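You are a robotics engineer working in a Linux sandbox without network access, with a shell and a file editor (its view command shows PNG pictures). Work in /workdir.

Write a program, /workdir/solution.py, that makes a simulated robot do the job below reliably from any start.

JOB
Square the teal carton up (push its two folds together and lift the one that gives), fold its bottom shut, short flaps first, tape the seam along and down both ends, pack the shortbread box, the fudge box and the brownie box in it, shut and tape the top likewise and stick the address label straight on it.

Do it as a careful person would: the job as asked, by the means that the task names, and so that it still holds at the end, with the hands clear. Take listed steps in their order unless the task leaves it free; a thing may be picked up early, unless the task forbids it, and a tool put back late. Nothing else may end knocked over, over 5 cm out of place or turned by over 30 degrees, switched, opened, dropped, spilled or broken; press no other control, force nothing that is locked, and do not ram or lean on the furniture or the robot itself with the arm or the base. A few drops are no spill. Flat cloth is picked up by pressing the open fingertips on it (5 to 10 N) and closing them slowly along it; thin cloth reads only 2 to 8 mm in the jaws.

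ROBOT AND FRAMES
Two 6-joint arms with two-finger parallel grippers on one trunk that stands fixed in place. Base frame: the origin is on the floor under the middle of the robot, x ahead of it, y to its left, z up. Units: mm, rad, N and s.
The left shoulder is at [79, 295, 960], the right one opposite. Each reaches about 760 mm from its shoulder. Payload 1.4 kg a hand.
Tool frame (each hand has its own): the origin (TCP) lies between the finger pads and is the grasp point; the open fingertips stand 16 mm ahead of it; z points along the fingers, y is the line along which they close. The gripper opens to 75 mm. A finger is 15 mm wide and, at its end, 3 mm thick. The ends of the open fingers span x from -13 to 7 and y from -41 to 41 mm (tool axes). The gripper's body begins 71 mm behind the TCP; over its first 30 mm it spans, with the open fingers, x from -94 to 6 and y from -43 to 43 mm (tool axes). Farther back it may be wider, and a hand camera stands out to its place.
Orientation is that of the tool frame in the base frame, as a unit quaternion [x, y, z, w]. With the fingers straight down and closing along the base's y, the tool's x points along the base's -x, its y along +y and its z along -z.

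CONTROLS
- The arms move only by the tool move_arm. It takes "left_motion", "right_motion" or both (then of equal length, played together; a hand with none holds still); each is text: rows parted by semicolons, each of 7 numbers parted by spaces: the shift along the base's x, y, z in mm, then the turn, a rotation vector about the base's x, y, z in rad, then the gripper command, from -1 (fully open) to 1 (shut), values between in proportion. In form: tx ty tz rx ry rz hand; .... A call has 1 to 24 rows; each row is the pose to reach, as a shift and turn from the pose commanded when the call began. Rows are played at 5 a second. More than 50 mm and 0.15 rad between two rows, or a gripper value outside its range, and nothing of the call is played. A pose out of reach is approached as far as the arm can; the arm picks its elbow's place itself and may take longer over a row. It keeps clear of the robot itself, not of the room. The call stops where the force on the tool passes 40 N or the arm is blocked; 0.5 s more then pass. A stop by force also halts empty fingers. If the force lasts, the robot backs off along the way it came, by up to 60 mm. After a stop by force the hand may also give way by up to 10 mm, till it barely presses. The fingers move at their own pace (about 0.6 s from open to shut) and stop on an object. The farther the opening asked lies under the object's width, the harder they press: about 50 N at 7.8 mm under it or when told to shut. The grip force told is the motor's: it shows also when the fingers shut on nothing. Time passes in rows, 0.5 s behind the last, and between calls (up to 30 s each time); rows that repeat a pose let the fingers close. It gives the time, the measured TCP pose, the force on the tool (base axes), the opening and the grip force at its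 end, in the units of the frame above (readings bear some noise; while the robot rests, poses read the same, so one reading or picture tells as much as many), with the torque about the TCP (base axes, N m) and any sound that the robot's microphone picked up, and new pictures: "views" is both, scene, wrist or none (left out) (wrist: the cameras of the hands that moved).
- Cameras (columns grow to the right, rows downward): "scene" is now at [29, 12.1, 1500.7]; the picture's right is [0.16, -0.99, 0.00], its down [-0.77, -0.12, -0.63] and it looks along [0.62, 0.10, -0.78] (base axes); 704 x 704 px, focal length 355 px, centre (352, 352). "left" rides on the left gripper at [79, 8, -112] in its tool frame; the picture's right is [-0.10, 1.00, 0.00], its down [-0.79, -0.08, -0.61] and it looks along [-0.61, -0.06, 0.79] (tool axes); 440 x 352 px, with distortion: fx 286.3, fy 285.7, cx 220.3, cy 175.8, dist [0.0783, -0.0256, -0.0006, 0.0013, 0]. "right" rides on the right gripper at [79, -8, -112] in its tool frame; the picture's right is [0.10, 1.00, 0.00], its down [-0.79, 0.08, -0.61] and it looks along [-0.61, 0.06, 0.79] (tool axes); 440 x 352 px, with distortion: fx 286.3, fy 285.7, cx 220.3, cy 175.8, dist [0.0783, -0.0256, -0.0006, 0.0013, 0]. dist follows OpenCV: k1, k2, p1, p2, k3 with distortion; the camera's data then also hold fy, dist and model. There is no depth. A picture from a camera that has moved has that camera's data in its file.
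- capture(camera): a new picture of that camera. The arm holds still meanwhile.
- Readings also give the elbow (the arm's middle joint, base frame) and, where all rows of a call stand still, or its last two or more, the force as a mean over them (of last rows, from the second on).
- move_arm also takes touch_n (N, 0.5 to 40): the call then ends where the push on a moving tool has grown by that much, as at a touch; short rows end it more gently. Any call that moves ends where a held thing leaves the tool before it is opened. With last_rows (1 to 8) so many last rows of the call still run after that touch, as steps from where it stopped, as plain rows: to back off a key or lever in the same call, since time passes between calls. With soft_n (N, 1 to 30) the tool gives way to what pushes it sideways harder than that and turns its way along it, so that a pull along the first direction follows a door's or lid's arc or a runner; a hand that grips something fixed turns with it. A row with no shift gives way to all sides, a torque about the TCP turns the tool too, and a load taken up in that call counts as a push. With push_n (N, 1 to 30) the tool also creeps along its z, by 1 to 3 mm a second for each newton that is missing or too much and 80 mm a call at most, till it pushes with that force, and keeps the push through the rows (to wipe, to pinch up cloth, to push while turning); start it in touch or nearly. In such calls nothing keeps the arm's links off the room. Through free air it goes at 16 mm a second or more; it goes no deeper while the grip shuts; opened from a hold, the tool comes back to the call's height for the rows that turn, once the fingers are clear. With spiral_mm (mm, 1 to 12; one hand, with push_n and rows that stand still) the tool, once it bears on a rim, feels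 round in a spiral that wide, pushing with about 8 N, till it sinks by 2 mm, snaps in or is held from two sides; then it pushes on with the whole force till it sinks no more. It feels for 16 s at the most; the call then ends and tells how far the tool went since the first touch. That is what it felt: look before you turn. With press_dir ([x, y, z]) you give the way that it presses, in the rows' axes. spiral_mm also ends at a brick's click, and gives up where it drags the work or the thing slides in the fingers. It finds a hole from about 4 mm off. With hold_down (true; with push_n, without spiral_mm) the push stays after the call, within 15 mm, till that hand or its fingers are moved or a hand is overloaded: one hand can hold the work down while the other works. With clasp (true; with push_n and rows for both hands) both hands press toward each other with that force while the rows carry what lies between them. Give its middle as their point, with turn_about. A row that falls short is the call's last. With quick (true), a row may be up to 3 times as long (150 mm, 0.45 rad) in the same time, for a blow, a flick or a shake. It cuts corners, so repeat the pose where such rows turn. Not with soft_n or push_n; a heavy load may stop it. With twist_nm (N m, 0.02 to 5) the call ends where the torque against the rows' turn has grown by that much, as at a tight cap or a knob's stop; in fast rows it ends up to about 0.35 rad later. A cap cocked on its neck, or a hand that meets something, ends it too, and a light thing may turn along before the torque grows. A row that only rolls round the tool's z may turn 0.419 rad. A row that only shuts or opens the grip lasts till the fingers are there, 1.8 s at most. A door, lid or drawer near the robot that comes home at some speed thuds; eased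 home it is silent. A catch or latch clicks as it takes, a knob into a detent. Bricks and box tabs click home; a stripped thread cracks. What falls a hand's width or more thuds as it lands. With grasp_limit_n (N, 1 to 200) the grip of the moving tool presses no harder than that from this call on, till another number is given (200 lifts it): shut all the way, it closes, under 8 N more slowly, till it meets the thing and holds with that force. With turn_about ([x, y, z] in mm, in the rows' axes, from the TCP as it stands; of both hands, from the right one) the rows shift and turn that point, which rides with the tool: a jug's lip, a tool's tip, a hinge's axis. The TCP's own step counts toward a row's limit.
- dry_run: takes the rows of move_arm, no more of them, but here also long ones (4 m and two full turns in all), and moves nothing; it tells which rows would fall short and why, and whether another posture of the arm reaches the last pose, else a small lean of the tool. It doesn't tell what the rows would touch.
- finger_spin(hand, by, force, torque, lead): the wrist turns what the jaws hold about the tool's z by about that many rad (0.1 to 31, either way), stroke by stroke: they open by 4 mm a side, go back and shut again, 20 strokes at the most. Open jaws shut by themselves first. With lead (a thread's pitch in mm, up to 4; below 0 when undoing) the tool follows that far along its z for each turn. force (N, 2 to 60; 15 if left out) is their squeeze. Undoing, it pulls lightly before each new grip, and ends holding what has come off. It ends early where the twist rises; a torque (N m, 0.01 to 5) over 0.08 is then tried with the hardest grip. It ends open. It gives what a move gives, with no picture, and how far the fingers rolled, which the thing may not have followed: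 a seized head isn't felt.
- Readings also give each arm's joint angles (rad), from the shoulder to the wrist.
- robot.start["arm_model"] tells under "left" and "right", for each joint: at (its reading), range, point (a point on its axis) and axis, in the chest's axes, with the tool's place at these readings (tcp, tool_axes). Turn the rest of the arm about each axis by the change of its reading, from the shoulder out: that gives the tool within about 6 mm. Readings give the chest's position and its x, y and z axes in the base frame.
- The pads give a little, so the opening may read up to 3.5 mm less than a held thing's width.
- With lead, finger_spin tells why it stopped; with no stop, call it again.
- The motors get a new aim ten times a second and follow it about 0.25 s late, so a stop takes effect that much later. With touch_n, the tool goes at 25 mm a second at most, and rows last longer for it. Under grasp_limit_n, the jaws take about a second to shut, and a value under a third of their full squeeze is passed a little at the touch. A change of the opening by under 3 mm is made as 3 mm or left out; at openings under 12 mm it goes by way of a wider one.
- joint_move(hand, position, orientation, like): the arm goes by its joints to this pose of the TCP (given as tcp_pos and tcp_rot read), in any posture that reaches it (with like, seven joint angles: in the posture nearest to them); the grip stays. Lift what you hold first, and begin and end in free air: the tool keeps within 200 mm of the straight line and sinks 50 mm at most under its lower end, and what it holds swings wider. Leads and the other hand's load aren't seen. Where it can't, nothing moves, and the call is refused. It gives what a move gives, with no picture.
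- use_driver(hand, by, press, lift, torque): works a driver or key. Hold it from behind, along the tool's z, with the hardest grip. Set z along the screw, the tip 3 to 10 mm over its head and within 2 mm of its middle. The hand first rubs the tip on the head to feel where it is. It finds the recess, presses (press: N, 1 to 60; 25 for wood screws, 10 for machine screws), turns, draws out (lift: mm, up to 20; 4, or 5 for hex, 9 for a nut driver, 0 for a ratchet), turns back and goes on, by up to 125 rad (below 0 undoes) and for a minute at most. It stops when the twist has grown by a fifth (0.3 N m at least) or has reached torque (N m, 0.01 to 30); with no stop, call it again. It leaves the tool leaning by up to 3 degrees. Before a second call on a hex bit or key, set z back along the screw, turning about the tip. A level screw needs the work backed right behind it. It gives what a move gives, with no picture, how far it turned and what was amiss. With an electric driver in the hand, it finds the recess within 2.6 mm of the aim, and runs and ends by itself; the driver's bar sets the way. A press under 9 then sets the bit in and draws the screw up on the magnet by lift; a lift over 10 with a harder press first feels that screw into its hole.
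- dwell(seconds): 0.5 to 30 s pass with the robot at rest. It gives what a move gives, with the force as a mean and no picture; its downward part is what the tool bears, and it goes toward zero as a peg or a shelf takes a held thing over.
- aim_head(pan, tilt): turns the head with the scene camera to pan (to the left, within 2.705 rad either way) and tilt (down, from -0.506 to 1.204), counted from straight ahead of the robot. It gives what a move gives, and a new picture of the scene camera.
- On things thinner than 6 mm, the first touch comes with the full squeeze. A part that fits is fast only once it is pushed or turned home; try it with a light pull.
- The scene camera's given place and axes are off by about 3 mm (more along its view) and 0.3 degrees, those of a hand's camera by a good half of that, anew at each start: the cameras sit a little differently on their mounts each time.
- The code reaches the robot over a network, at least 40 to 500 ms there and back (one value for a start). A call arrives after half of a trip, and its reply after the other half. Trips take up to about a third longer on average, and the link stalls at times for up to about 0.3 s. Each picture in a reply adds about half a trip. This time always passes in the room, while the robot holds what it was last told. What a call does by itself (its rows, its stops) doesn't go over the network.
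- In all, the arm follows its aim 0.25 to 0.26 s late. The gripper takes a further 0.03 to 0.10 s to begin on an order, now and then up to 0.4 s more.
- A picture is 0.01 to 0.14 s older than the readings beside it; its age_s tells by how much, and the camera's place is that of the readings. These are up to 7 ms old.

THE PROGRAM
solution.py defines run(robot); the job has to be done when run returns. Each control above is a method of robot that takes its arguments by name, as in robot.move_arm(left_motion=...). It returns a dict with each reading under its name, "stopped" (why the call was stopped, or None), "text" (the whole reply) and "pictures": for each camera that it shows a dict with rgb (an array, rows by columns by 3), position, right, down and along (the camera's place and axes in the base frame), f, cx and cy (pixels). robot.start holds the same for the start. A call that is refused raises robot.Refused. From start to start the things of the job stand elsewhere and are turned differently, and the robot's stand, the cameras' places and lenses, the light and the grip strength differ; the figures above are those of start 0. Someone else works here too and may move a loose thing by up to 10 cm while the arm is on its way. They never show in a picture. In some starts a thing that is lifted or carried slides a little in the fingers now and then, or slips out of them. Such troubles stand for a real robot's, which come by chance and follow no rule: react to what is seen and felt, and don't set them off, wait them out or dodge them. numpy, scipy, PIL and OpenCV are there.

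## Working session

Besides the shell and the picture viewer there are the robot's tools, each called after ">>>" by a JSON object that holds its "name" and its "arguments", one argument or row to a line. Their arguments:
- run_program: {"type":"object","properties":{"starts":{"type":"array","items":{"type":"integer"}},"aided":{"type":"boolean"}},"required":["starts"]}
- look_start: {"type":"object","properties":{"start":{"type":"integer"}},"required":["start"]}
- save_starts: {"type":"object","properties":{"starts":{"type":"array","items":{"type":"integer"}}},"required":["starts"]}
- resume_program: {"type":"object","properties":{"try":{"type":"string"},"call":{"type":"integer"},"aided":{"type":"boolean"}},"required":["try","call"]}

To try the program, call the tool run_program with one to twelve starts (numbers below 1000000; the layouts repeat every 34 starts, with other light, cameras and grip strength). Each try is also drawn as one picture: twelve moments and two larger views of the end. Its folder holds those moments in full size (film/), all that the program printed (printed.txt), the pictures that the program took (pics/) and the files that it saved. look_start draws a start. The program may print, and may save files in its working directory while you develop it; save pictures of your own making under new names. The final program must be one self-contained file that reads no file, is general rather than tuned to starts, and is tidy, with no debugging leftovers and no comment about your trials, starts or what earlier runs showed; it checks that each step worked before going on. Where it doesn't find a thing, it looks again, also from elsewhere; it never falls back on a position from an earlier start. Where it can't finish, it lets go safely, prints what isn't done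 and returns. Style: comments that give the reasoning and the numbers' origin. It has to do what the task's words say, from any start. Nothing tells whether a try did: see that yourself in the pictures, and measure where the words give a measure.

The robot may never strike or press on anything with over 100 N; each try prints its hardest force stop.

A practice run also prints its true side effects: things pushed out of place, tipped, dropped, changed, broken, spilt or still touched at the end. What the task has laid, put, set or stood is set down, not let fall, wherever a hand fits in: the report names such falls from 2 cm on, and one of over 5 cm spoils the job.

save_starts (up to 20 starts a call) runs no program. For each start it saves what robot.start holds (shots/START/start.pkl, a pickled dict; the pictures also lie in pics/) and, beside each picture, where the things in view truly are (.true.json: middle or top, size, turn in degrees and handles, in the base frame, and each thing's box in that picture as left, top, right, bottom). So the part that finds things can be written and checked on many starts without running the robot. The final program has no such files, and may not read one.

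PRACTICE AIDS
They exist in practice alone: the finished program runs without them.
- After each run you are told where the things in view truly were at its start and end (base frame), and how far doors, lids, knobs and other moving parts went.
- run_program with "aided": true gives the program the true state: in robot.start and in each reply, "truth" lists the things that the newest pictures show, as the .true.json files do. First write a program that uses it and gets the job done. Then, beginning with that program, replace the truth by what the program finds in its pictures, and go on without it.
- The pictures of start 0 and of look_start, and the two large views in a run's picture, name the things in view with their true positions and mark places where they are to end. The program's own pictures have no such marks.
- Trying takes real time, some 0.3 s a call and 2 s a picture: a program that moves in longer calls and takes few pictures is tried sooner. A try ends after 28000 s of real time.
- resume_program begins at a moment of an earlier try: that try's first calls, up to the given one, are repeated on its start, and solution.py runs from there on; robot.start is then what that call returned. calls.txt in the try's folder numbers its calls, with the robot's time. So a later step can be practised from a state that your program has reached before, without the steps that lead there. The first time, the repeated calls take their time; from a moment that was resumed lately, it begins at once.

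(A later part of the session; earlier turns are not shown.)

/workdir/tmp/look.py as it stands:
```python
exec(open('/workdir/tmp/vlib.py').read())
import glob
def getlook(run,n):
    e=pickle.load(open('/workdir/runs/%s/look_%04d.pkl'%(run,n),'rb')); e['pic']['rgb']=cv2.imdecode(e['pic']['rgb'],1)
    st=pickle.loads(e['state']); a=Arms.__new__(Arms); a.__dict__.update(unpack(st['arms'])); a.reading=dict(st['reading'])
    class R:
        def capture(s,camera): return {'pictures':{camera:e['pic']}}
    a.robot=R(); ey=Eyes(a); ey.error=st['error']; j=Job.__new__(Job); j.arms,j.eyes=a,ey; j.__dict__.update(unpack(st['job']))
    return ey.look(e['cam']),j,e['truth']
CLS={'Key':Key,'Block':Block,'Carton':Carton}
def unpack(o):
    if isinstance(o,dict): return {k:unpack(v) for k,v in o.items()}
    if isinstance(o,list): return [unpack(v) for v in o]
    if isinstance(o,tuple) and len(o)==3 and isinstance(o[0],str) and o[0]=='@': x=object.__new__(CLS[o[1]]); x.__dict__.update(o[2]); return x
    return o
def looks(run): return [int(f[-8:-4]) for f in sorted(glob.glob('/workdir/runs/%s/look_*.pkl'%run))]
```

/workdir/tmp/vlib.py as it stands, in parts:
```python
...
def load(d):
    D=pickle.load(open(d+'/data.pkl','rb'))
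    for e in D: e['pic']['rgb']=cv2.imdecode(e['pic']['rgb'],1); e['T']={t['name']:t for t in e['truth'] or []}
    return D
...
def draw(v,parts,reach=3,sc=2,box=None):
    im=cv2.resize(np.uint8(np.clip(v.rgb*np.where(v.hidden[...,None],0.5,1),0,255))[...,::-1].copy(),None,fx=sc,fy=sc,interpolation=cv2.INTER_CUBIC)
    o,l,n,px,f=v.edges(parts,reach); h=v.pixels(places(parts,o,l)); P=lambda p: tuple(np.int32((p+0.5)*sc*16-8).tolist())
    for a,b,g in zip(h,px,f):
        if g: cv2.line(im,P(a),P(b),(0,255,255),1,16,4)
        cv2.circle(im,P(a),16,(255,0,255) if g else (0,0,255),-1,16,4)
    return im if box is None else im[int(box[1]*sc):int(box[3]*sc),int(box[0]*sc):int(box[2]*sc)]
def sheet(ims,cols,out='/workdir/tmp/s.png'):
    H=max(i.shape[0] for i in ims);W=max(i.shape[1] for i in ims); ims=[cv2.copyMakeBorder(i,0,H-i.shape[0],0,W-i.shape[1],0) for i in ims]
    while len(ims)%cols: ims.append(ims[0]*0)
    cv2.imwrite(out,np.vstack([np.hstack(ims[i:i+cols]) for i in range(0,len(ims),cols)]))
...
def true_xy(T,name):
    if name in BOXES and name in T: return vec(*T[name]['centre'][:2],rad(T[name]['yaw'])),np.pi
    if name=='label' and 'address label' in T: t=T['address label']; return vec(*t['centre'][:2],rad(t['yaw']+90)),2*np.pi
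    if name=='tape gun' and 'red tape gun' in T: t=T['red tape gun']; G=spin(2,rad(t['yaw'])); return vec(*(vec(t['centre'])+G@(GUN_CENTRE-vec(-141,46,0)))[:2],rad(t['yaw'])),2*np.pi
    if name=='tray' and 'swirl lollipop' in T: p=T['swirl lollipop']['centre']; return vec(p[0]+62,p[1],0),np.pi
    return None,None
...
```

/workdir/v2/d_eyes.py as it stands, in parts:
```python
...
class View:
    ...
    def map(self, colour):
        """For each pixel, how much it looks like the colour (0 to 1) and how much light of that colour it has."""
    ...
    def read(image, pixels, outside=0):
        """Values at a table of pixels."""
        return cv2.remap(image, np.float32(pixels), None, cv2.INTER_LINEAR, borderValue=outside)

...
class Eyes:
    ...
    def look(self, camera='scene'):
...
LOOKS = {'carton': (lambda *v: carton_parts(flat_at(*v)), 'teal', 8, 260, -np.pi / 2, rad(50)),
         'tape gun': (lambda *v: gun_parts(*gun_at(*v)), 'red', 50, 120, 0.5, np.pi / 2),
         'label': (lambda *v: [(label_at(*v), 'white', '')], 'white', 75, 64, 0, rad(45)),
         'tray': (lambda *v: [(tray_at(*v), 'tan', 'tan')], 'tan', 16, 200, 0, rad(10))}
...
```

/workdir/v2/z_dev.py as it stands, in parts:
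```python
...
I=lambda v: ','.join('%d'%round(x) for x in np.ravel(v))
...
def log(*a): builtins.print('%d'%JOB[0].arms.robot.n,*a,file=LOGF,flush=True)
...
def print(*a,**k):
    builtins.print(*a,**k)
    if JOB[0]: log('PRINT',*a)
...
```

>>> {"name": "run_program", "arguments": {
  "starts": [24,11,8,13],
  "aided": true
}}

```text
start 24: the program ran to its end; ended at 1106 s after 423 calls; force stops 1, the hardest at 56 N; side effects: none; picture: runs/077_start24/film.png
truly, at the start (base frame, mm): teal carton middle [475.0, -55.0, 742.0], turned -90.0 degrees; shortbread box middle [335.0, 226.0, 759.0], turned 105.0 degrees; teal carton inside top [430.0, -55.0, 818.0], turned -90.0 degrees; fudge box middle [483.0, 241.0, 756.0], turned 157.0 degrees; brownie box middle [641.0, -105.0, 758.0], turned -86.0 degrees; address label middle [593.0, 195.0, 815.0], turned -90.0 degrees; teal carton back bottom flap middle [386.0, -205.0, 751.0], turned to 0.0 degrees (shut 90.0, open 0.0); teal carton front bottom flap middle [386.0, -55.0, 742.0], turned to 0.0 degrees (shut 90.0, open 0.0); teal carton left bottom flap middle [390.0, -25.0, 748.0], turned to 0.0 degrees (shut 90.0, open 0.0); teal carton back wall middle [475.0, -205.0, 751.0], turned to 178.0 degrees (shut 90.0, open 0.0); swirl lollipop middle [448.0, 408.0, 779.0], turned -90.0 degrees; peppermint stick middle [401.0, 408.0, 772.0], turned 0.0 degrees; teal carton left wall middle [475.0, -25.0, 748.0], turned to 2.0 degrees (shut 90.0, open 0.0); teal carton back top flap middle [564.0, -205.0, 751.0], turned to 0.0 degrees (shut 90.0, open 0.0); green-dotted tree biscuit middle [555.0, 386.0, 783.0], turned 0.0 degrees; label feeder middle [631.0, 195.0, 777.0], turned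 -90.0 degrees
truly, at the end (base frame, mm): brownie box middle [450.0, 154.0, 758.0], turned -78.0 degrees; red tape gun middle [449.0, -439.0, 769.0], turned 51.0 degrees; teal carton left top flap middle [543.0, -192.0, 877.0], turned to -8.1 degrees (shut 90.0, open 0.0); teal carton front top flap middle [411.0, -161.0, 881.0], turned to 1.4 degrees (shut 90.0, open 0.0); teal carton back top flap middle [524.0, -56.0, 881.0], turned to -1.4 degrees (shut 90.0, open 0.0)
truly, parts that move: teal carton back bottom flap turns from 90 (shut) to 0 (open) degrees: 0 at the start, -57.2 to 90.3 on the way, 90.2 at the end; teal carton front bottom flap turns from 90 (shut) to 0 (open) degrees: 0 at the start, -3.9 to 90.4 on the way, 90.2 at the end; teal carton left bottom flap turns from 90 (shut) to 0 (open) degrees: 0 at the start, 0 to 144.7 on the way, 89.9 at the end; teal carton back wall turns from 90 (shut) to 0 (open) degrees: 178 at the start, 45 to 178 on the way, 90.4 at the end; teal carton left wall turns from 90 (shut) to 0 (open) degrees: 2 at the start, 2 to 135 on the way, 89.6 at the end; teal carton back top flap turns from 90 (shut) to 0 (open) degrees: 0 at the start, -5.4 to 1.2 on the way, -1.4 at the end; teal carton left top flap turns from 90 (shut) to 0 (open) degrees: 0 at the start, -14 to 11.1 on the way, -8.1 at the end; teal carton front top flap turns from 90 (shut) to 0 (open) degrees: 0 at the start, 0 to 2.8 on the way, 1.4 at the end
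trying again: the brownie box has moved
trying again: stopped in row 4 (left hand): the held thing left the tool; the commanded pose is now the measured one
trying again: a short flap did not go down
trying again: the flap is not in the jaws
trying again: the flap is not in the jaws
trying again: the flap is not in the jaws
trying again: stopped in row 22 (right hand): the force on the tool passed its limit at 56 N (the readings are from after the stop); the commanded pose is now the measured one
trying again: the fudge box has moved
TROUBLE Trouble('the fudge box was not found') [('pack', 2212), ('locate', 1723)]
1:78 2:112 3:153 4:240 5:300 6:309

start 11: the program ran to its end; ended at 468 s after 212 calls; force stops 0; side effects: none; picture: runs/077_start11/film.png
truly, at the start (base frame, mm): teal carton middle [329.0, -72.0, 742.0], turned -82.0 degrees; shortbread box middle [334.0, 248.0, 759.0], turned 162.0 degrees; teal carton inside top [285.0, -78.0, 818.0], turned -82.0 degrees; fudge box middle [319.0, 116.0, 756.0], turned -28.0 degrees; brownie box middle [558.0, 38.0, 758.0], turned -93.0 degrees; address label middle [509.0, 215.0, 815.0], turned -81.0 degrees; swirl lollipop middle [348.0, 468.0, 779.0], turned -90.0 degrees; swirl lollipop middle [348.0, 408.0, 779.0], turned -90.0 degrees; peppermint stick middle [301.0, 408.0, 772.0], turned 0.0 degrees; gingerbread roof middle [455.0, 474.0, 792.0], turned 0.0 degrees; gingerbread roof middle [455.0, 430.0, 792.0], turned 0.0 degrees; biscuit holder middle [410.0, 408.0, 755.0], turned -90.0 degrees; teal carton left bottom flap middle [241.0, -54.0, 748.0], turned to 0.0 degrees (shut 90.0, open 0.0); green-dotted tree biscuit middle [455.0, 386.0, 783.0], turned 0.0 degrees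; teal carton front bottom flap middle [242.0, -84.0, 742.0], turned to 0.0 degrees (shut 90.0, open 0.0); grooved board middle [430.0, 680.0, 748.0], turned -90.0 degrees
truly, at the end (base frame, mm): teal carton middle [452.0, -20.0, 742.0], turned -84.0 degrees; shortbread box middle [334.0, 248.0, 759.0], turned 162.0 degrees; fudge box middle [290.0, 153.0, 756.0], turned -41.0 degrees; address label middle [509.0, 215.0, 815.0], turned -81.0 degrees; red tape gun middle [394.0, -379.0, 769.0], turned 1.0 degrees
truly, parts that move: teal carton left bottom flap turns from 90 (shut) to 0 (open) degrees: 0 at the start, 0 to 0 on the way, 0 at the end; teal carton front bottom flap turns from 90 (shut) to 0 (open) degrees: 0 at the start, 0 to 0 on the way, 0 at the end; teal carton left wall turns from 90 (shut) to 0 (open) degrees: 2 at the start, 2 to 2 on the way, 2 at the end; teal carton left top flap turns from 90 (shut) to 0 (open) degrees: 0 at the start, 0 to 0 on the way, 0 at the end; teal carton front top flap turns from 90 (shut) to 0 (open) degrees: 0 at the start, 0 to 0 on the way, 0 at the end; teal carton back wall turns from 90 (shut) to 0 (open) degrees: 178 at the start, 178 to 178 on the way, 178 at the end; teal carton back bottom flap turns from 90 (shut) to 0 (open) degrees: 0 at the start, 0 to 0 on the way, 0 at the end; teal carton back top flap turns from 90 (shut) to 0 (open) degrees: 0 at the start, -0.5 to 0 on the way, -0.5 at the end
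TROUBLE Trouble('there is no room for the carton') [('make_room', 1885)]
1:75

start 8: the program ran to its end; ended at 300 s after 116 calls; force stops 0; side effects: fudge box was let fall 4 cm into its place; picture: runs/077_start8/film.png
truly, at the start (base frame, mm): shortbread box middle [404.0, 90.0, 759.0], turned 107.0 degrees; teal carton inside top [480.0, -155.0, 818.0], turned -90.0 degrees; fudge box middle [537.0, 12.0, 756.0], turned 176.0 degrees; brownie box middle [710.0, -120.0, 758.0], turned -90.0 degrees; address label middle [643.0, 95.0, 815.0], turned -90.0 degrees; teal carton back bottom flap middle [436.0, -305.0, 751.0], turned to 0.0 degrees (shut 90.0, open 0.0); teal carton front bottom flap middle [436.0, -155.0, 742.0], turned to 0.0 degrees (shut 90.0, open 0.0); teal carton left bottom flap middle [440.0, -125.0, 748.0], turned to 0.0 degrees (shut 90.0, open 0.0); swirl lollipop middle [498.0, 368.0, 779.0], turned -90.0 degrees; peppermint stick middle [451.0, 308.0, 772.0], turned 0.0 degrees; swirl lollipop middle [498.0, 308.0, 779.0], turned -90.0 degrees; teal carton back wall middle [525.0, -305.0, 751.0], turned to 178.0 degrees (shut 90.0, open 0.0); teal carton left wall middle [525.0, -125.0, 748.0], turned to 2.0 degrees (shut 90.0, open 0.0); gingerbread roof middle [605.0, 374.0, 792.0], turned 0.0 degrees; biscuit holder middle [560.0, 308.0, 755.0], turned -90.0 degrees; teal carton back top flap middle [614.0, -305.0, 751.0], turned to 0.0 degrees (shut 90.0, open 0.0)
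truly, at the end (base frame, mm): address label middle [643.0, 95.0, 815.0], turned -90.0 degrees; red tape gun middle [554.0, -528.0, 769.0], turned 5.0 degrees; carton leaflet middle [839.0, -180.0, 873.0], turned -90.0 degrees
truly, parts that move: teal carton back bottom flap turns from 90 (shut) to 0 (open) degrees: 0 at the start, 0 to 0 on the way, 0 at the end; teal carton front bottom flap turns from 90 (shut) to 0 (open) degrees: 0 at the start, 0 to 0 on the way, 0 at the end; teal carton left bottom flap turns from 90 (shut) to 0 (open) degrees: 0 at the start, 0 to 0 on the way, 0 at the end; teal carton back wall turns from 90 (shut) to 0 (open) degrees: 178 at the start, 178 to 178 on the way, 178 at the end; teal carton left wall turns from 90 (shut) to 0 (open) degrees: 2 at the start, 2 to 2 on the way, 2 at the end; teal carton back top flap turns from 90 (shut) to 0 (open) degrees: 0 at the start, 0 to 0 on the way, 0 at the end; teal carton left top flap turns from 90 (shut) to 0 (open) degrees: 0 at the start, 0 to 0 on the way, 0 at the end; teal carton front top flap turns from 90 (shut) to 0 (open) degrees: 0 at the start, 0 to 0 on the way, 0 at the end
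trying again: stopped in row 5 (right hand): the held thing left the tool; the commanded pose is now the measured one
TROUBLE Trouble('the fudge box was not found') [('make_room', 1884), ('locate', 1723)]
1:77

start 13: the program ran to its end; ended at 713 s after 275 calls; force stops 0; side effects: none; picture: runs/077_start13/film.png
truly, at the start (base frame, mm): teal carton middle [375.0, -205.0, 742.0], turned -90.0 degrees; shortbread box middle [329.0, 86.0, 759.0], turned -27.0 degrees; teal carton inside top [330.0, -205.0, 818.0], turned -90.0 degrees; fudge box middle [404.0, -41.0, 756.0], turned -17.0 degrees; brownie box middle [560.0, -170.0, 758.0], turned -90.0 degrees; address label middle [493.0, 45.0, 815.0], turned -90.0 degrees; teal carton front bottom flap middle [286.0, -205.0, 742.0], turned to 0.0 degrees (shut 90.0, open 0.0); teal carton left bottom flap middle [290.0, -175.0, 748.0], turned to 0.0 degrees (shut 90.0, open 0.0); teal carton left wall middle [375.0, -175.0, 748.0], turned to 2.0 degrees (shut 90.0, open 0.0); teal carton back bottom flap middle [286.0, -355.0, 751.0], turned to 0.0 degrees (shut 90.0, open 0.0); teal carton back wall middle [375.0, -355.0, 751.0], turned to 178.0 degrees (shut 90.0, open 0.0); swirl lollipop middle [348.0, 258.0, 779.0], turned -90.0 degrees; peppermint stick middle [301.0, 258.0, 772.0], turned 0.0 degrees; teal carton left top flap middle [460.0, -175.0, 748.0], turned to 0.0 degrees (shut 90.0, open 0.0); teal carton front top flap middle [464.0, -205.0, 742.0], turned to 0.0 degrees (shut 90.0, open 0.0); red-dotted tree biscuit middle [455.0, 192.0, 779.0], turned 0.0 degrees
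truly, at the end (base frame, mm): teal carton middle [522.0, -117.0, 866.0], turned 124.0 degrees; fudge box middle [259.0, 19.0, 756.0], turned 141.0 degrees; brownie box middle [258.0, -522.0, 758.0], turned 63.0 degrees; red tape gun middle [407.0, -592.0, 769.0], turned 7.0 degrees; teal carton left wall middle [518.0, -248.0, 866.0], turned to 89.5 degrees (shut 90.0, open 0.0); teal carton back wall middle [394.0, -202.0, 866.0], turned to 90.5 degrees (shut 90.0, open 0.0); teal carton left bottom flap middle [497.0, -217.0, 916.0], turned to 86.5 degrees (shut 90.0, open 0.0); teal carton back bottom flap middle [415.0, -188.0, 945.0], turned to 42.1 degrees (shut 90.0, open 0.0)
truly, parts that move: teal carton front bottom flap turns from 90 (shut) to 0 (open) degrees: 0 at the start, -3.8 to 74.9 on the way, 40.2 at the end; teal carton left bottom flap turns from 90 (shut) to 0 (open) degrees: 0 at the start, 0 to 135.6 on the way, 86.5 at the end; teal carton left wall turns from 90 (shut) to 0 (open) degrees: 2 at the start, 2 to 135 on the way, 89.5 at the end; teal carton back bottom flap turns from 90 (shut) to 0 (open) degrees: 0 at the start, -47.1 to 73.2 on the way, 42.1 at the end; teal carton back wall turns from 90 (shut) to 0 (open) degrees: 178 at the start, 45 to 178 on the way, 90.5 at the end; teal carton left top flap turns from 90 (shut) to 0 (open) degrees: 0 at the start, 0 to 0.1 on the way, 0.1 at the end; teal carton front top flap turns from 90 (shut) to 0 (open) degrees: 0 at the start, 0 to 1.5 on the way, 0.5 at the end; teal carton back top flap turns from 90 (shut) to 0 (open) degrees: 0 at the start, -1.3 to 1.2 on the way, 1.2 at the end
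trying again: the tape gun is not in the jaws
trying again: the tape gun has moved
trying again: the tape gun has moved
TROUBLE Trouble('the tape gun has moved') [('tape', 2157), ('take_gun', 2079), ('pivot_gun', 2053), ('look_again', 1730)]
1:89 2:144 3:185 4:249
```

```bash
cd /workdir; cat > tmp/lg.sh <<'EOF'
#!/bin/bash
# lg.sh run from to [grep -v pattern]
awk -v a=$2 -v b=$3 '$1>=a && $1<=b' /workdir/runs/$1*/log.txt | grep -v "${4:-^[0-9]*   fit}" | cut -c1-${W:-140}
EOF
chmod +x tmp/lg.sh; tmp/lg.sh 077_start24 78 245
```

```text
78   carton 12 0.99 467,-137 y-90 t0 s2 f0,0,0,0 true 476,-130 y-90 t0 s2 f0,0,0,0
78 calib 467,-141 y-91 t0 s2 f0,0,0,0 true 473,-130 y-91 t0 s2 f0,0,0,0 100,100,100,100,100,99,100,100,100,100,100,85,100,100,100,100,94 [ 1
78 ===== 1 make room 198.4
78 RELAY brownie box
78    plan_relay (16, 'right', 1, [-14.43, -0.8, -0.38, 0.03], '448,143,758')
80 again right brownie box 652,-135,-85 true 652,-134,758,-86,0
82   hold brownie box 52.0
83   hold brownie box 52.0
85   hold brownie box 51.6
87 PRINT trying again: the brownie box has moved
87 LET_GO
93 locate brownie box 442,133,-78 true 450,138,758,-77,0
93 RELAY brownie box
93    plan_relay (51, 'left', -1, [-0.52, 0.0, 0.0, 0.0], '448,143,758')
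95 again left brownie box 447,129,-78 true 450,138,758,-77,0
97   hold brownie box 51.2
98    ! stopped in row 4 (left hand): the held thing left the tool; the commanded pose is now the measured one
98 PRINT trying again: stopped in row 4 (left hand): the held thing left the tool; the commanded pose is now the measured one
98 LET_GO
103 locate brownie box 442,134,-78 true 448,141,758,-77,0
103 RELAY brownie box
103    plan_relay (51, 'left', -1, [-0.52, 0.0, 0.0, 0.0], '448,143,758')
105 again left brownie box 447,130,-79 true 448,141,758,-77,0
107   hold brownie box 51.2
108   hold brownie box 51.2
110   hold brownie box 51.2
112 again left brownie box 449,145,-80 true 450,154,758,-78,0
112 ===== 2 square the carton up 285.2
114   carton 30 0.97 467,-138 y-90 t0 s2 f0,0,0,0 true 476,-130 y-90 t0 s2 f0,0,0,0
114 SWING
114 PRY_FLAP
114    plan_pry 37,41,28,48,29,83,30,38,18,24,34
117   carton 12 0.89 466,-139 y-90 t0 s2 f0,0,0,0 true 475,-130 y-90 t0 s2 f0,0,0,0
128   hold flap 3.0
135   carton 30 0.96 483,-140 y-85 t0 s2 f0,0,-34,0 true 490,-133 y-85 t0 s2 f0,0,-34,0
135    plan_swing ('-85,84,31,50,-13', '60,36,43,28,106,63,93,58,45,77,62,44,63,62,97,75,75,50')
137   carton 12 0.95 482,-139 y-85 t0 s2 f0,0,-34,0 true 490,-133 y-86 t0 s2 f0,0,-31,0
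139   hold flap 2.8
141   hold flap 2.8
147   hold flap 2.8
147 STAND
153   carton 30 0.81 482,-123 y-54 t1 s90 f-31,-6,3,6 true 487,-116 y-54 t1 s90 f-31,-6,3,6
153 ===== 3 fold the bottom 404.3
153 CENTRE
153 BEND left
153    plan_bend ('right', '47,106,228,35,114,33')
155   carton 12 0.93 479,-126 y-56 t1 s90 f-31,-5,3,6 true 486,-115 y-53 t1 s89 f-32,0,0,0
156   hold flap 2.6
159   hold flap 2.8
162   carton 30 0.86 487,-121 y-52 t1 s90 f-32,23,4,6 true 493,-114 y-51 t1 s90 f-32,23,4,6
162 BEND right
162    plan_bend ('right', '42,106,228,35,111,33')
164   carton 12 0.86 487,-121 y-52 t1 s90 f-32,20,4,6 true 492,-114 y-51 t1 s89 f-32,25,0,0
165   hold flap 2.6
167   hold flap 2.6
170   carton 30 0.91 484,-121 y-50 t1 s90 f-32,20,3,31 true 488,-113 y-50 t1 s90 f-32,20,3,31
170 FOLD_SHORT
170    plan_short 51,99,158,0,88,18,107,157,0,96,9
173   carton 12 0.94 484,-121 y-50 t1 s90 f-31,19,3,31 true 489,-113 y-50 t1 s90 f-31,25,0,26
196 PRINT trying again: a short flap did not go down
196 LET_GO
200   carton 30 0.68 486,-125 y-54 t1 s90 f-32,21,2,30 true 492,-119 y-54 t1 s90 f-32,21,2,30
200 FOLD_SHORT
200    plan_short 36,99,158,15,75,39,108,161,27,94,31
203   carton 12 0.82 484,-123 y-54 t1 s90 f-33,21,3,30 true 491,-118 y-54 t1 s89 f-32,60,-1,88
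220   carton 30 0.81 489,-127 y-54 t1 s90 f-33,90,3,90 true 495,-121 y-54 t1 s90 f-33,90,3,90
220 CENTRE
220 BEND back
220    plan_bend ('left', '38,80,167,23,53,67')
222   carton 12 0.82 489,-126 y-54 t1 s90 f-33,90,3,90 true 494,-120 y-54 t1 s89 f-32,82,-1,88
223   hold flap 2.8
226   hold flap 2.8
229   carton 30 0.71 491,-127 y-54 t1 s90 f-31,90,43,90 true 498,-122 y-54 t1 s90 f-31,90,43,90
229 BEND front
229    plan_bend ('left', '48,56,166,23,59,67')
232   carton 12 0.64 490,-127 y-53 t1 s90 f-31,90,44,90 true 497,-120 y-54 t1 s88 f-32,84,43,88
233   hold flap 2.8
237   hold flap 2.8
240   carton 30 0.83 488,-124 y-53 t1 s90 f45,90,48,90 true 492,-118 y-52 t1 s90 f45,90,48,90
240 ===== 4 tape the bottom 652.2
240 TAKE_GUN
240 PIVOT_GUN
240    plan_pivot 44,105,83,125,40
242 again right tape gun 509,-439,3 true 510,-428,769,5
242    plan_pivot 43,105,83,125,40
244   hold tape gun 21.8
```

```bash
cd /workdir; tmp/lg.sh 077_start24 245 430 "roll\|^[0-9]*   fit" | head -60; tmp/lg.sh 077_start24 245 430 | grep roll | cut -d' ' -f5- | tr '\n' ';' | cut -c1-1500
```

```text
250 again right tape gun 445,-438,50 true 452,-433,769,52
252   hold tape gun 21.8
253   hold tape gun 21.8
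256 grip (array([-0.49,  2.57, -0.03]), array([0.8]))
256 SHUT_LONG
260   carton 20 0.87 487,-121 y-52 t1 s90 f90,90,90,90 true 490,-114 y-52 t1 s90 f90,90,90,90
260 RUN_TAPE
273    plan_steady 58,106,165,26,36,67,39,208,110,116,39,25
288    ! None heard: snap
294 PUT_GUN
300   carton 30 0.81 500,-120 y-45 t1 s90 f90,90,90,90 true 505,-114 y-45 t1 s90 f90,90,90,90
300 ===== 5 turn the carton over 779.9
300    plan_upend 53,65,82,27,87,31,36,90,13,94,142,33
302   carton 12 0.89 499,-119 y-45 t1 s90 f90,90,90,90 true 505,-114 y-46 t1 s90 f90,90,90,90
309   carton 30 0.81 475,-106 y-49 t3 s90 f4,2,2,7 true 478,-98 y-49 t3 s90 f4,2,2,7
309   carton 30 0.33 462,-140 y-40 t0 s90 f90,90,90,90 true 420,-148 y-40 t0 s90 f90,90,90,90
309   carton 30 0.39 506,-81 y-44 t2 s90 f90,90,90,90 true 420,-148 y-44 t2 s90 f90,90,90,90
309   carton 30 0.55 473,-109 y-46 t1 s90 f90,90,90,90 true 475,-94 y-46 t1 s90 f90,90,90,90
309 ===== 6 pack the boxes 806.6
309 CENTRE
311   carton 12 0.71 476,-109 y-50 t3 s90 f4,3,3,7 true 479,-98 y-50 t3 s90 f1,25,1,1
312   hold flap 0.0
312 PRINT trying again: the flap is not in the jaws
312 LET_GO
315   carton 30 0.84 476,-107 y-49 t3 s90 f4,3,3,8 true 479,-99 y-49 t3 s90 f4,3,3,8
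315 CENTRE
317   carton 12 0.70 477,-109 y-50 t3 s90 f4,3,4,8 true 479,-99 y-50 t3 s90 f1,25,1,1
318   hold flap 0.0
318 PRINT trying again: the flap is not in the jaws
318 LET_GO
321   carton 30 0.84 479,-110 y-49 t3 s90 f4,4,2,8 true 482,-102 y-49 t3 s90 f4,4,2,8
321 CENTRE
323   carton 12 0.74 480,-112 y-50 t3 s90 f4,5,3,8 true 482,-102 y-50 t3 s90 f1,25,1,1
324   hold flap 0.0
324 PRINT trying again: the flap is not in the jaws
324 LET_GO
327   carton 30 0.84 480,-110 y-49 t3 s90 f4,5,2,8 true 482,-102 y-49 t3 s90 f4,5,2,8
327 CENTRE
329   carton 12 0.84 480,-110 y-49 t3 s90 f4,4,0,8 true 483,-102 y-50 t3 s90 f1,25,1,1
330   hold flap 2.6
334   carton 30 0.85 473,-126 y-52 t3 s90 f4,6,4,9 true 475,-116 y-53 t3 s90 f4,6,4,9
334 PACK_BOX shortbread box
334    plan_pack ((-1, 1), '-28,23,46,125,38,100,57,125,36')
334 RELAY shortbread box
334    plan_relay (80, 'left', -1, [-3.6, -0.3, 0.0, 0.0], '348,82,759')
336 again left shortbread box 334,221,-77 true 335,226,759,105,0
338   hold shortbread box 49.2
339   hold shortbread box 49.2
341   hold shortbread box 49.2
343 again left shortbread box 351,79,-60 true 353,87,759,122,0
343    plan_pack ((-1, -1), '22,28,49,125,33,107,60,125,30')
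347 again right shortbread box 354,78,-60 true 353,87,759,122,0
349   hold shortbread box 49.2
350   hold shortbread box 49.2
353   hold shortbread box 49.2
356   carton 30 0.89 478,-114 y-49 t3 s90 f4,7,3,8 true 481,-106 y-49 t3 s90 f4,7,3,8
356 PACK_BOX fudge box
356    plan_pack ((1, 1), '-210,-15,35,125,31,102,48,125,40')
356 RELAY fudge box
356    plan_relay (54, 'left', -1, [-5.28, 0.0, 0.38, 0.02], '348,122,756')
-135,-50,85 -134,0,-50;-126,-50,85 -128,1,-51;-120,-50,85 -121,1,-47  rip;-120,-25,85 -121,1,-28  rip;-120,-2,85 -121,1,-4  rip;-121,-2,85 -125,-1,-1;-120,18,85 -119,1,17;-104,18,86 -105,-4,20;-104,12,86 -103,1,10  rip;-104,12,86 -103,2,8;-75,12,95 -80,2,8  rip;-45,12,105 -48,1,8  rip;0,12,118 -1,0,9  rip, rip;45,12,132 42,1,9  rip, rip;85,12,146 82,1,11  rip, rip;102,12,146 113,5,-9;102,-6,146 109,-9,-11;124,-6,146 118,3,-14;124,-24,146 123,-2,-23;120,-24,146 108,4,-19;107,-24,146 98,1,-22  rip;107,-46,146 99,0,-44;107,-69,146 100,1,-68;107,-69,138 99,1,-71;107,-69,130 99,-1,-66  snap;117,-50,138 115,-3,-51;160,-50,138 156,0,-51;160,60,110 159,-4,60;-200,70,80 -201,-1,76;
```

```bash
cd /workdir; W=110 tmp/lg.sh 077_start11 75 135 | head -50; W=110 tmp/lg.sh 077_start8 77 120 XXX | head -20;  W=110 tmp/lg.sh 077_start13 249 280 XXX
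```

```text
75   carton 12 1.00 336,-144 y-82 t0 s2 f0,0,0,0 true 340,-146 y-82 t0 s2 f0,0,0,0
75 calib 332,-144 y-81 t0 s2 f0,0,0,0 true 340,-146 y-81 t0 s2 f0,0,0,0 100,98,100,99,97,98,100,100,100,100,98
75 ===== 1 make room 194.0
75 RELAY fudge box
75    plan_relay (84, 'left', -1, [0.02, -0.05, 0.0, 0.0], '278,156,756')
77 again left fudge box 309,119,-28 true 319,116,756,-28,0
79   hold fudge box 47.0
80   hold fudge box 47.0
82   hold fudge box 47.0
84 again left fudge box 279,156,-40 true 290,153,756,-41,0
84 RELAY brownie box
84    plan_relay (18, 'right', -1, [-6.52, -0.7, -0.38, -0.08], '378,156,758')
88 again right brownie box 551,46,87 true 558,38,758,-93,0
90   hold brownie box 52.9
91   hold brownie box 52.9
93   hold brownie box 51.2
95 again right brownie box 376,159,3 true 381,152,758,-180,0
95 SLIDE_FLAT
97   carton 12 1.00 335,-145 y-82 t0 s2 f0,0,0,0 true 340,-146 y-82 t0 s2 f0,0,0,0
98       right goal 332,-144,748 miss -2,-1,4 0,0,0 F 0,0,-9 w 75.0
99       right goal 458,-94,748 miss -83,-37,2 -9,18,0 F 0,0,-9 w 75.0
100       right goal 523,-65,748 miss -67,-28,1 -7,14,1 F 0,0,-9 w 75.0
101       right goal 458,-92,788 miss -2,0,-4 0,0,0 F 0,0,0 w 75.0
103   carton 30 1.00 450,-94 y-83 t0 s2 f0,0,0,0 true 458,-95 y-83 t0 s2 f0,0,0,0
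103 SLIDE_FLAT
105   carton 12 0.94 450,-95 y-83 t0 s2 f0,0,0,0 true 457,-96 y-84 t0 s2 f0,0,0,0
106       right goal 450,-94,748 miss -3,0,3 0,1,0 F 0,0,-9 w 74.8
107       right goal 458,-94,748 miss -13,-2,3 0,3,2 F 0,0,-9 w 74.5
108       right goal 466,-92,748 miss -21,-3,3 0,5,1 F 0,0,-9 w 74.5
109       right goal 474,-91,748 miss -28,-5,2 -1,6,1 F 0,0,-9 w 74.5
110       right goal 481,-89,748 miss -35,-7,3 -1,8,2 F 0,0,-9 w 74.5
111       right goal 488,-87,748 miss -42,-8,3 -1,9,2 F 0,0,-9 w 74.5
112       right goal 495,-86,748 miss -47,-9,3 -2,10,2 F 0,0,-9 w 74.5
113       right goal 450,-96,788 miss -3,0,-2 0,1,0 F 0,0,0 w 74.8
115   carton 30 1.00 450,-94 y-83 t0 s2 f0,0,0,0 true 458,-95 y-83 t0 s2 f0,0,0,0
115 SLIDE_FLAT
117   carton 12 0.94 451,-95 y-83 t0 s2 f0,0,0,0 true 457,-96 y-84 t0 s2 f0,0,0,0
118       right goal 450,-94,748 miss -1,-1,3 0,0,0 F 0,0,-9 w 74.8
119       right goal 458,-94,748 miss -11,-3,3 0,3,1 F 0,0,-9 w 74.5
120       right goal 466,-92,748 miss -20,-4,3 -1,4,1 F 0,0,-9 w 74.5
121       right goal 475,-91,748 miss -27,-6,2 -1,6,1 F 0,0,-9 w 74.5
122       right goal 482,-89,748 miss -34,-7,3 -1,8,2 F 0,0,-9 w 74.5
123       right goal 489,-88,748 miss -40,-8,3 -1,9,2 F 0,0,-9 w 74.5
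124       right goal 496,-86,748 miss -47,-10,3 -1,10,2 F 0,0,-9 w 74.5
125       right goal 450,-96,788 miss -4,1,-1 0,1,0 F 0,0,0 w 74.8
127   carton 30 1.00 450,-94 y-83 t0 s2 f0,0,0,0 true 459,-95 y-83 t0 s2 f0,0,0,0
127 SLIDE_FLAT
129   carton 12 0.94 451,-95 y-83 t0 s2 f0,0,0,0 true 458,-95 y-84 t0 s2 f0,0,0,0
130       right goal 450,-94,748 miss 0,0,4 0,0,0 F 0,0,-9 w 75.0
131       right goal 458,-94,748 miss -10,-3,3 0,2,1 F 0,0,-9 w 74.8
77   carton 12 0.99 523,-237 y-90 t0 s2 f0,0,0,0 true 525,-230 y-90 t0 s2 f0,0,0,0
77 calib 523,-239 y-91 t0 s2 f0,0,0,0 true 524,-230 y-91 t0 s2 f0,0,0,0 100,100,100,100,99,99,100,100,95,99,97
77 ===== 1 make room 205.7
77 RELAY fudge box
77    plan_relay (49, 'right', -1, [-6.38, -0.58, 0.0, 0.0], '384,-477,756')
79   fit right 20 533,4,-4 0.79 0.66
79 again right fudge box 533,4,-4 true 537,12,756,176,0
81   hold fudge box 46.8
82   hold fudge box 46.8
83    ! stopped in row 5 (right hand): the held thing left the tool; the commanded pose is now the measured on
83 PRINT trying again: stopped in row 5 (right hand): the held thing left the tool; the commanded pose is now 
83 LET_GO
89   fit left 30 551,25,-91 0.37 0.79
93   fit right 30 445,-579,5 0.43 1.00
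95   fit right 30 447,-581,5 0.36 1.00
97   fit right 30 453,-566,166 0.31 0.81
115 PRINT TROUBLE Trouble('the fudge box was not found') [('make_room', 1884), ('locate', 1723)]
115 PRINT 1:77
249   carton 30 0.81 455,-158 y-56 t1 s90 f42,90,42,90 true 458,-160 y-56 t1 s90 f42,90,42,90
249 ===== 4 tape the bottom 658.1
249 TAKE_GUN
249 PIVOT_GUN
249    plan_pivot 47,50,83,125,40
251   fit right 20 436,-577,5 0.49 0.62
251 again right tape gun 436,-577,5 true 410,-578,769,5
251    plan_pivot 48,49,83,125,38
253   hold tape gun 0.0
253 PRINT trying again: the tape gun is not in the jaws
253 LET_GO
258   fit right 30 418,-594,6 0.75 1.00
258 locate tape gun 418,-594,6 true 413,-592,769,7
258 TAKE_GUN
258 PIVOT_GUN
258    plan_pivot 48,49,83,125,38
260   fit right 20 439,-589,7 0.43 0.66
260 PRINT trying again: the tape gun has moved
260 LET_GO
265   fit right 30 417,-594,6 0.70 1.00
265 locate tape gun 417,-594,6 true 413,-592,769,7
265 TAKE_GUN
265 PIVOT_GUN
265    plan_pivot 48,49,83,125,38
267   fit right 20 440,-589,7 0.44 0.68
267 PRINT trying again: the tape gun has moved
267 LET_GO
272   fit right 30 418,-594,6 0.74 0.96
272 locate tape gun 418,-594,6 true 413,-592,769,7
272 TAKE_GUN
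272 PIVOT_GUN
272    plan_pivot 48,49,83,125,38
274   fit right 20 439,-590,7 0.44 0.67
274 PRINT TROUBLE Trouble('the tape gun has moved') [('tape', 2157), ('take_gun', 2079), ('pivot_gun', 2053), 
274 PRINT 1:89 2:144 3:185 4:249
```

```bash
cd /workdir; W=110 tmp/lg.sh 077_start24 356 430 XXX | head -30; cat > tmp/lk.py <<'EOF'
"""lk.py run scale cols x y w h n... : crops of saved looks (wrist views whole)"""
import sys,pickle,cv2,numpy as np,glob
run=glob.glob('/workdir/runs/%s*'%sys.argv[1])[0]; sc=float(sys.argv[2]); cols=int(sys.argv[3]); x,y,w,h=map(int,sys.argv[4:8]); ims=[]
for n in sys.argv[8:]:
    r=run
    if '/' in n: r,n=n.split('/'); r=glob.glob('/workdir/runs/%s*'%r)[0]
    e=pickle.load(open(r+'/look_%04d.pkl'%int(n),'rb')); im=cv2.imdecode(e['pic']['rgb'],1)[...,::-1]
    im=im[y:y+h,x:x+w] if e['cam']=='scene' else im[:290]
    im=cv2.resize(im,None,fx=sc*w/im.shape[1],fy=sc*w/im.shape[1],interpolation=cv2.INTER_CUBIC); im=(255*(im/255.)**0.8).astype('uint8')
    cv2.putText(im,n,(4,16),0,0.55,(0,0,255),2); ims.append(im)
H=max(i.shape[0] for i in ims);W=max(i.shape[1] for i in ims); ims=[cv2.copyMakeBorder(i,0,H-i.shape[0],0,W-i.shape[1],0) for i in ims]
while len(ims)%cols: ims.append(ims[0]*0)
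cv2.imwrite('/workdir/tmp/s.png',np.vstack([np.hstack(ims[i:i+cols]) for i in range(0,len(ims),cols)]))
EOF
ls runs/077_start24/look_03[5-9]* runs/077_start8/look_008* | xargs -n1 basename | tr '\n' ' '; python3 tmp/lk.py 077_start24 2 3 230 220 220 160 200 300 309 356 077_start8/87 077_start13/260
```

```text
356   carton 30 0.89 478,-114 y-49 t3 s90 f4,7,3,8 true 481,-106 y-49 t3 s90 f4,7,3,8
356 PACK_BOX fudge box
356    plan_pack ((1, 1), '-210,-15,35,125,31,102,48,125,40')
356 RELAY fudge box
356    plan_relay (54, 'left', -1, [-5.28, 0.0, 0.38, 0.02], '348,122,756')
358   fit left 20 478,232,-25 1.00 1.00
358 again left fudge box 478,232,-25 true 483,241,756,157,0
360   hold fudge box 46.8
361   hold fudge box 46.8
363   hold fudge box 46.8
365 again left fudge box 347,124,-21 true 352,130,756,161,0
365    plan_pack ((1, 1), '42,42,40,125,31,102,48,125,40')
369   fit right 20 352,124,-21 0.83 1.00
369 again right fudge box 352,124,-21 true 352,130,756,161,0
371   hold fudge box 46.6
372   hold fudge box 46.2
374    ! stopped in row 22 (right hand): the force on the tool passed its limit at 56 N (the readings are from
374 PRINT trying again: stopped in row 22 (right hand): the force on the tool passed its limit at 56 N (the re
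374 LET_GO
378   carton 30 0.85 463,-103 y-50 t3 s90 f3,10,2,6 true 464,-93 y-51 t3 s90 f3,10,2,6
381   fit right 30 511,-162,-52 0.39 0.94
385   fit left 30 498,-163,-46 0.64 0.98
385 locate fudge box 498,-163,-46 true 501,-137,781,132,26
385 PACK_BOX fudge box
385    plan_pack ((-1, 1), '8,-13,43,125,35,102,51,125,38')
385 RELAY fudge box
385    plan_relay None
385 DRAW_NEARER fudge box
389   fit right 20 518,-146,-51 0.21 0.87
389 PRINT trying again: the fudge box has moved
look_0356.pkl look_0358.pkl look_0365.pkl look_0369.pkl look_0378.pkl look_0379.pkl look_0381.pkl look_0385.pkl look_0389.pkl look_0392.pkl look_0393.pkl look_0395.pkl look_0397.pkl look_0399.pkl look_0086.pkl look_0089.pkl Traceback (most recent call last):
  File "/workdir/tmp/lk.py", line 7, in <module>
    e=pickle.load(open(r+'/look_%04d.pkl'%int(n),'rb')); im=cv2.imdecode(e['pic']['rgb'],1)[...,::-1]
                  ~~~~^^^^^^^^^^^^^^^^^^^^^^^^^^^^^^^^
FileNotFoundError: [Errno 2] No such file or directory: '/workdir/runs/077_start8/look_0087.pkl'
```

View /workdir/tmp/s.png

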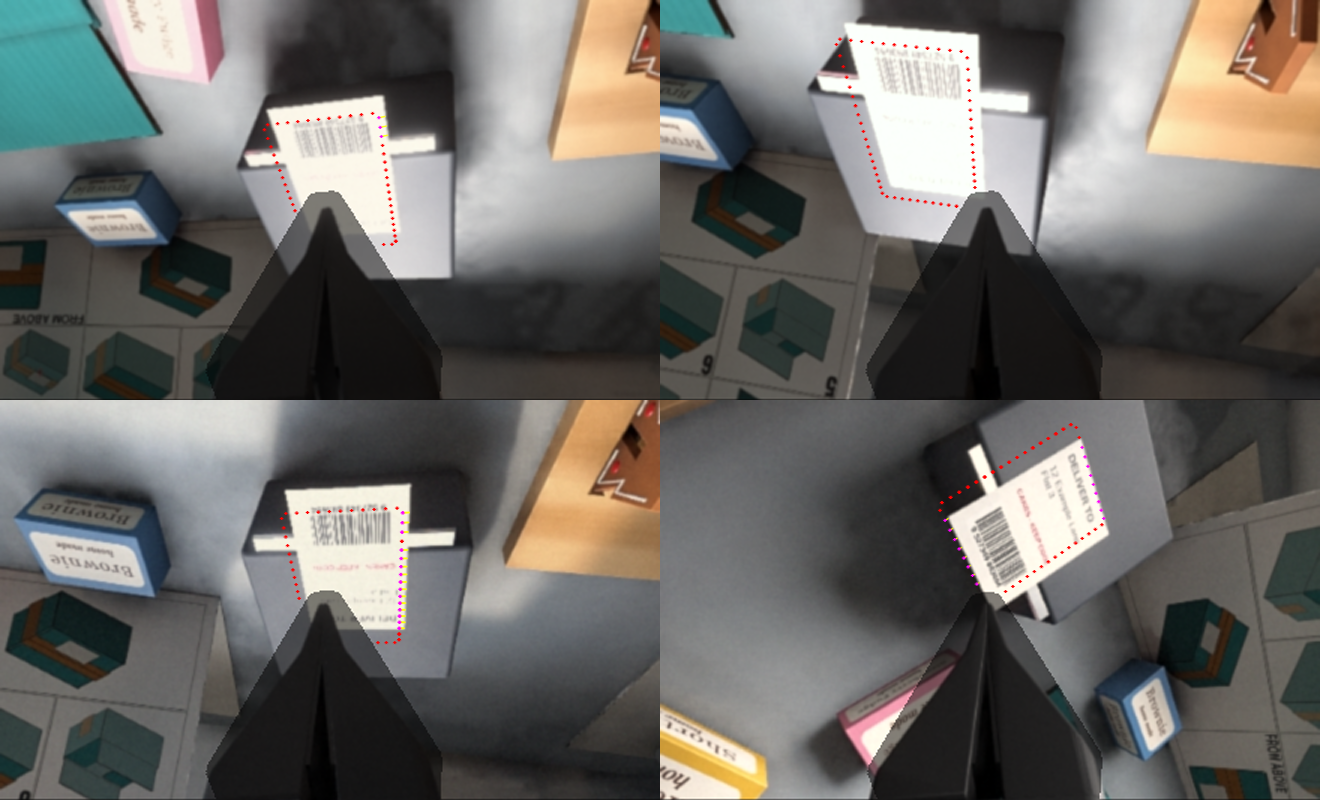

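```bash
cd /workdir; python3 tmp/lk.py 077_start24 2 3 220 200 220 160 200 300 309 356 378 385 077_start8/86 077_start8/89 077_start13/260
```

```text
(no output)
```

View /workdir/tmp/s.png

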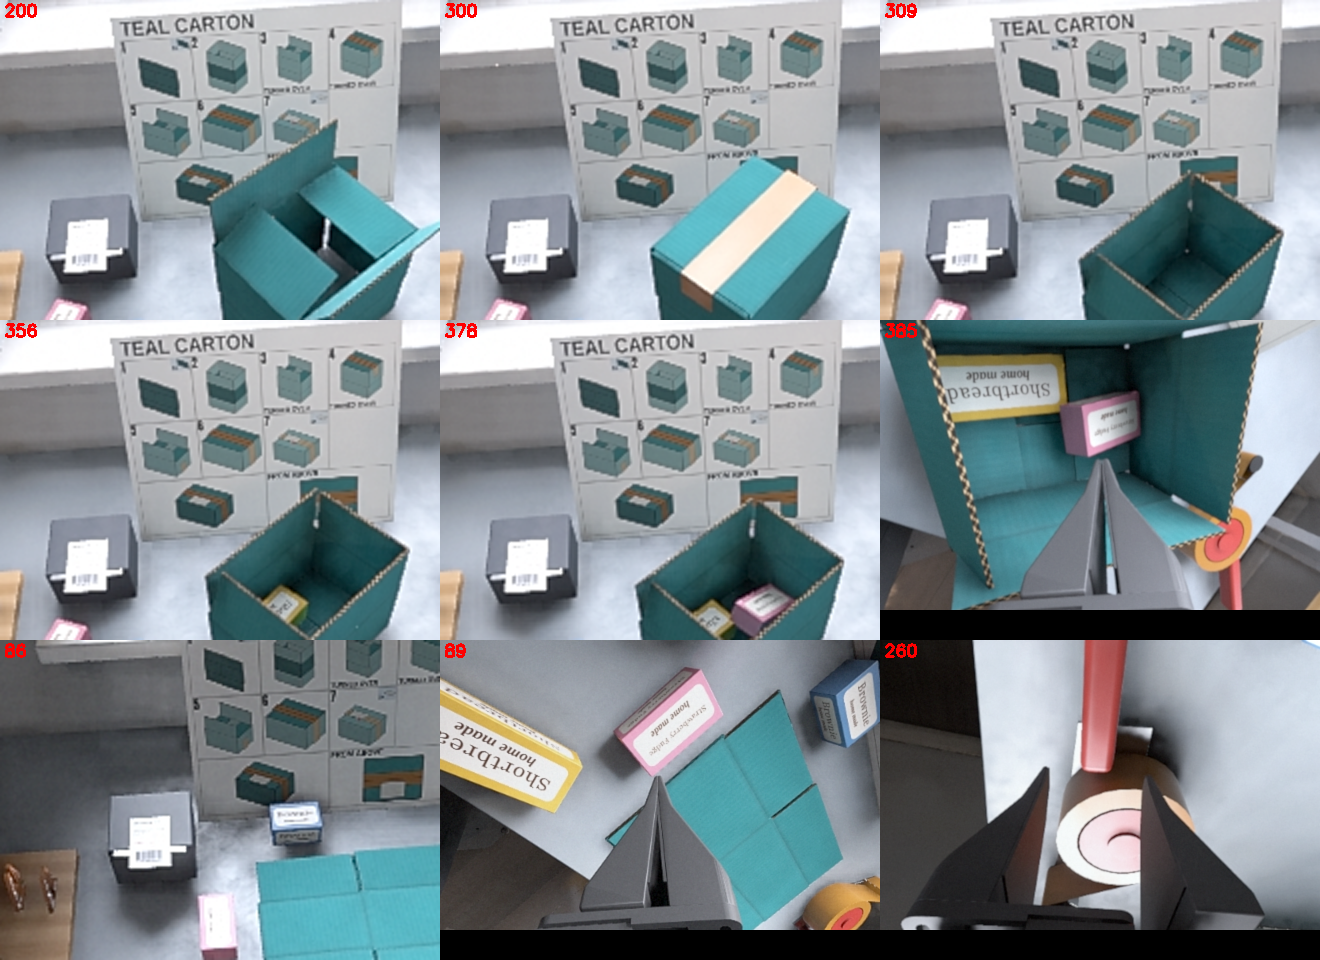

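```bash
cd /workdir; cat > tmp/t.py <<'EOF'
exec(open('/workdir/tmp/look.py').read())
for r in ('077_start24','077_start13'):
  for n in looks(r):
    if not 140<n<320: continue
    e=pickle.load(open('/workdir/runs/%s/look_%04d.pkl'%(r,n),'rb'))
    print(n,{k.split()[2][0]:round(t['now']) for k,t in e['truth'].items() if k.endswith('top flap')},end=' ')
  print()
v,j,T=getlook('077_start8',89); print(T['fudge box'])
ims=[]
for r,n in (('077_start13',260),('077_start13',258),('077_start24',242),('077_start24',250)):
    v,j,T=getlook(r,n); p=true_xy(T,'tape gun')[0]; print(I(p[:2])); ims.append(draw(v,LOOKS['tape gun'][0](*p),3,1.5))
sheet([i[:400] for i in ims],2)
EOF
OMP_NUM_THREADS=1 python3 tmp/t.py
```

```text
153 {} 155 {'r': 0, 'b': -1, 'f': 1, 'l': 0} 162 {} 164 {'l': 0, 'b': 0, 'f': 1} 170 {} 173 {'r': 0, 'l': 0, 'b': 0} 200 {} 203 {'r': 0, 'l': 0, 'f': 1} 220 {} 222 {'r': 0, 'f': 2, 'b': 1} 229 {} 232 {'r': 0, 'b': 1, 'f': 2} 240 {} 242 {'l': 0, 'b': 1, 'f': 1} 250 {'l': 0, 'b': 1} 256 {'l': 0, 'f': 1, 'b': 1} 260 {'r': 0, 'b': 1, 'f': 1} 300 {} 302 {'l': 0, 'r': 0, 'b': 1} 309 {} 311 {'r': 25, 'f': 1, 'b': 1, 'l': 1} 315 {} 317 {'r': 25, 'f': 1, 'b': 1, 'l': 1} 
144 {} 145 {} 148 {'l': 0, 'b': 0} 166 {} 169 {'l': 0, 'b': 0} 185 {} 187 {'r': 0, 'b': 0, 'f': 1} 194 {} 196 {'l': 0, 'b': 0, 'f': 2} 202 {} 205 {'l': 0, 'b': 0, 'f': 1} 223 {} 225 {'b': 0, 'r': 0, 'l': 0} 230 {} 232 {'r': 0, 'f': 1} 239 {} 242 {'r': 0, 'b': 0, 'f': 1} 249 {} 251 {'b': 1} 256 {} 258 {'b': 1} 260 {'b': 1} 263 {} 265 {'b': 1} 267 {'b': 1} 270 {} 272 {'b': 1} 274 {'b': 1} 
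{'name': 'fudge box', 'centre': [530.0, 10.0, 756.0], 'size': [90.0, 48.0, 32.0], 'yaw': 180.0, 'tilt': 0, 'foot_top_z': [740.0, 772.0]}
413,-592
413,-592
510,-428
452,-433
```

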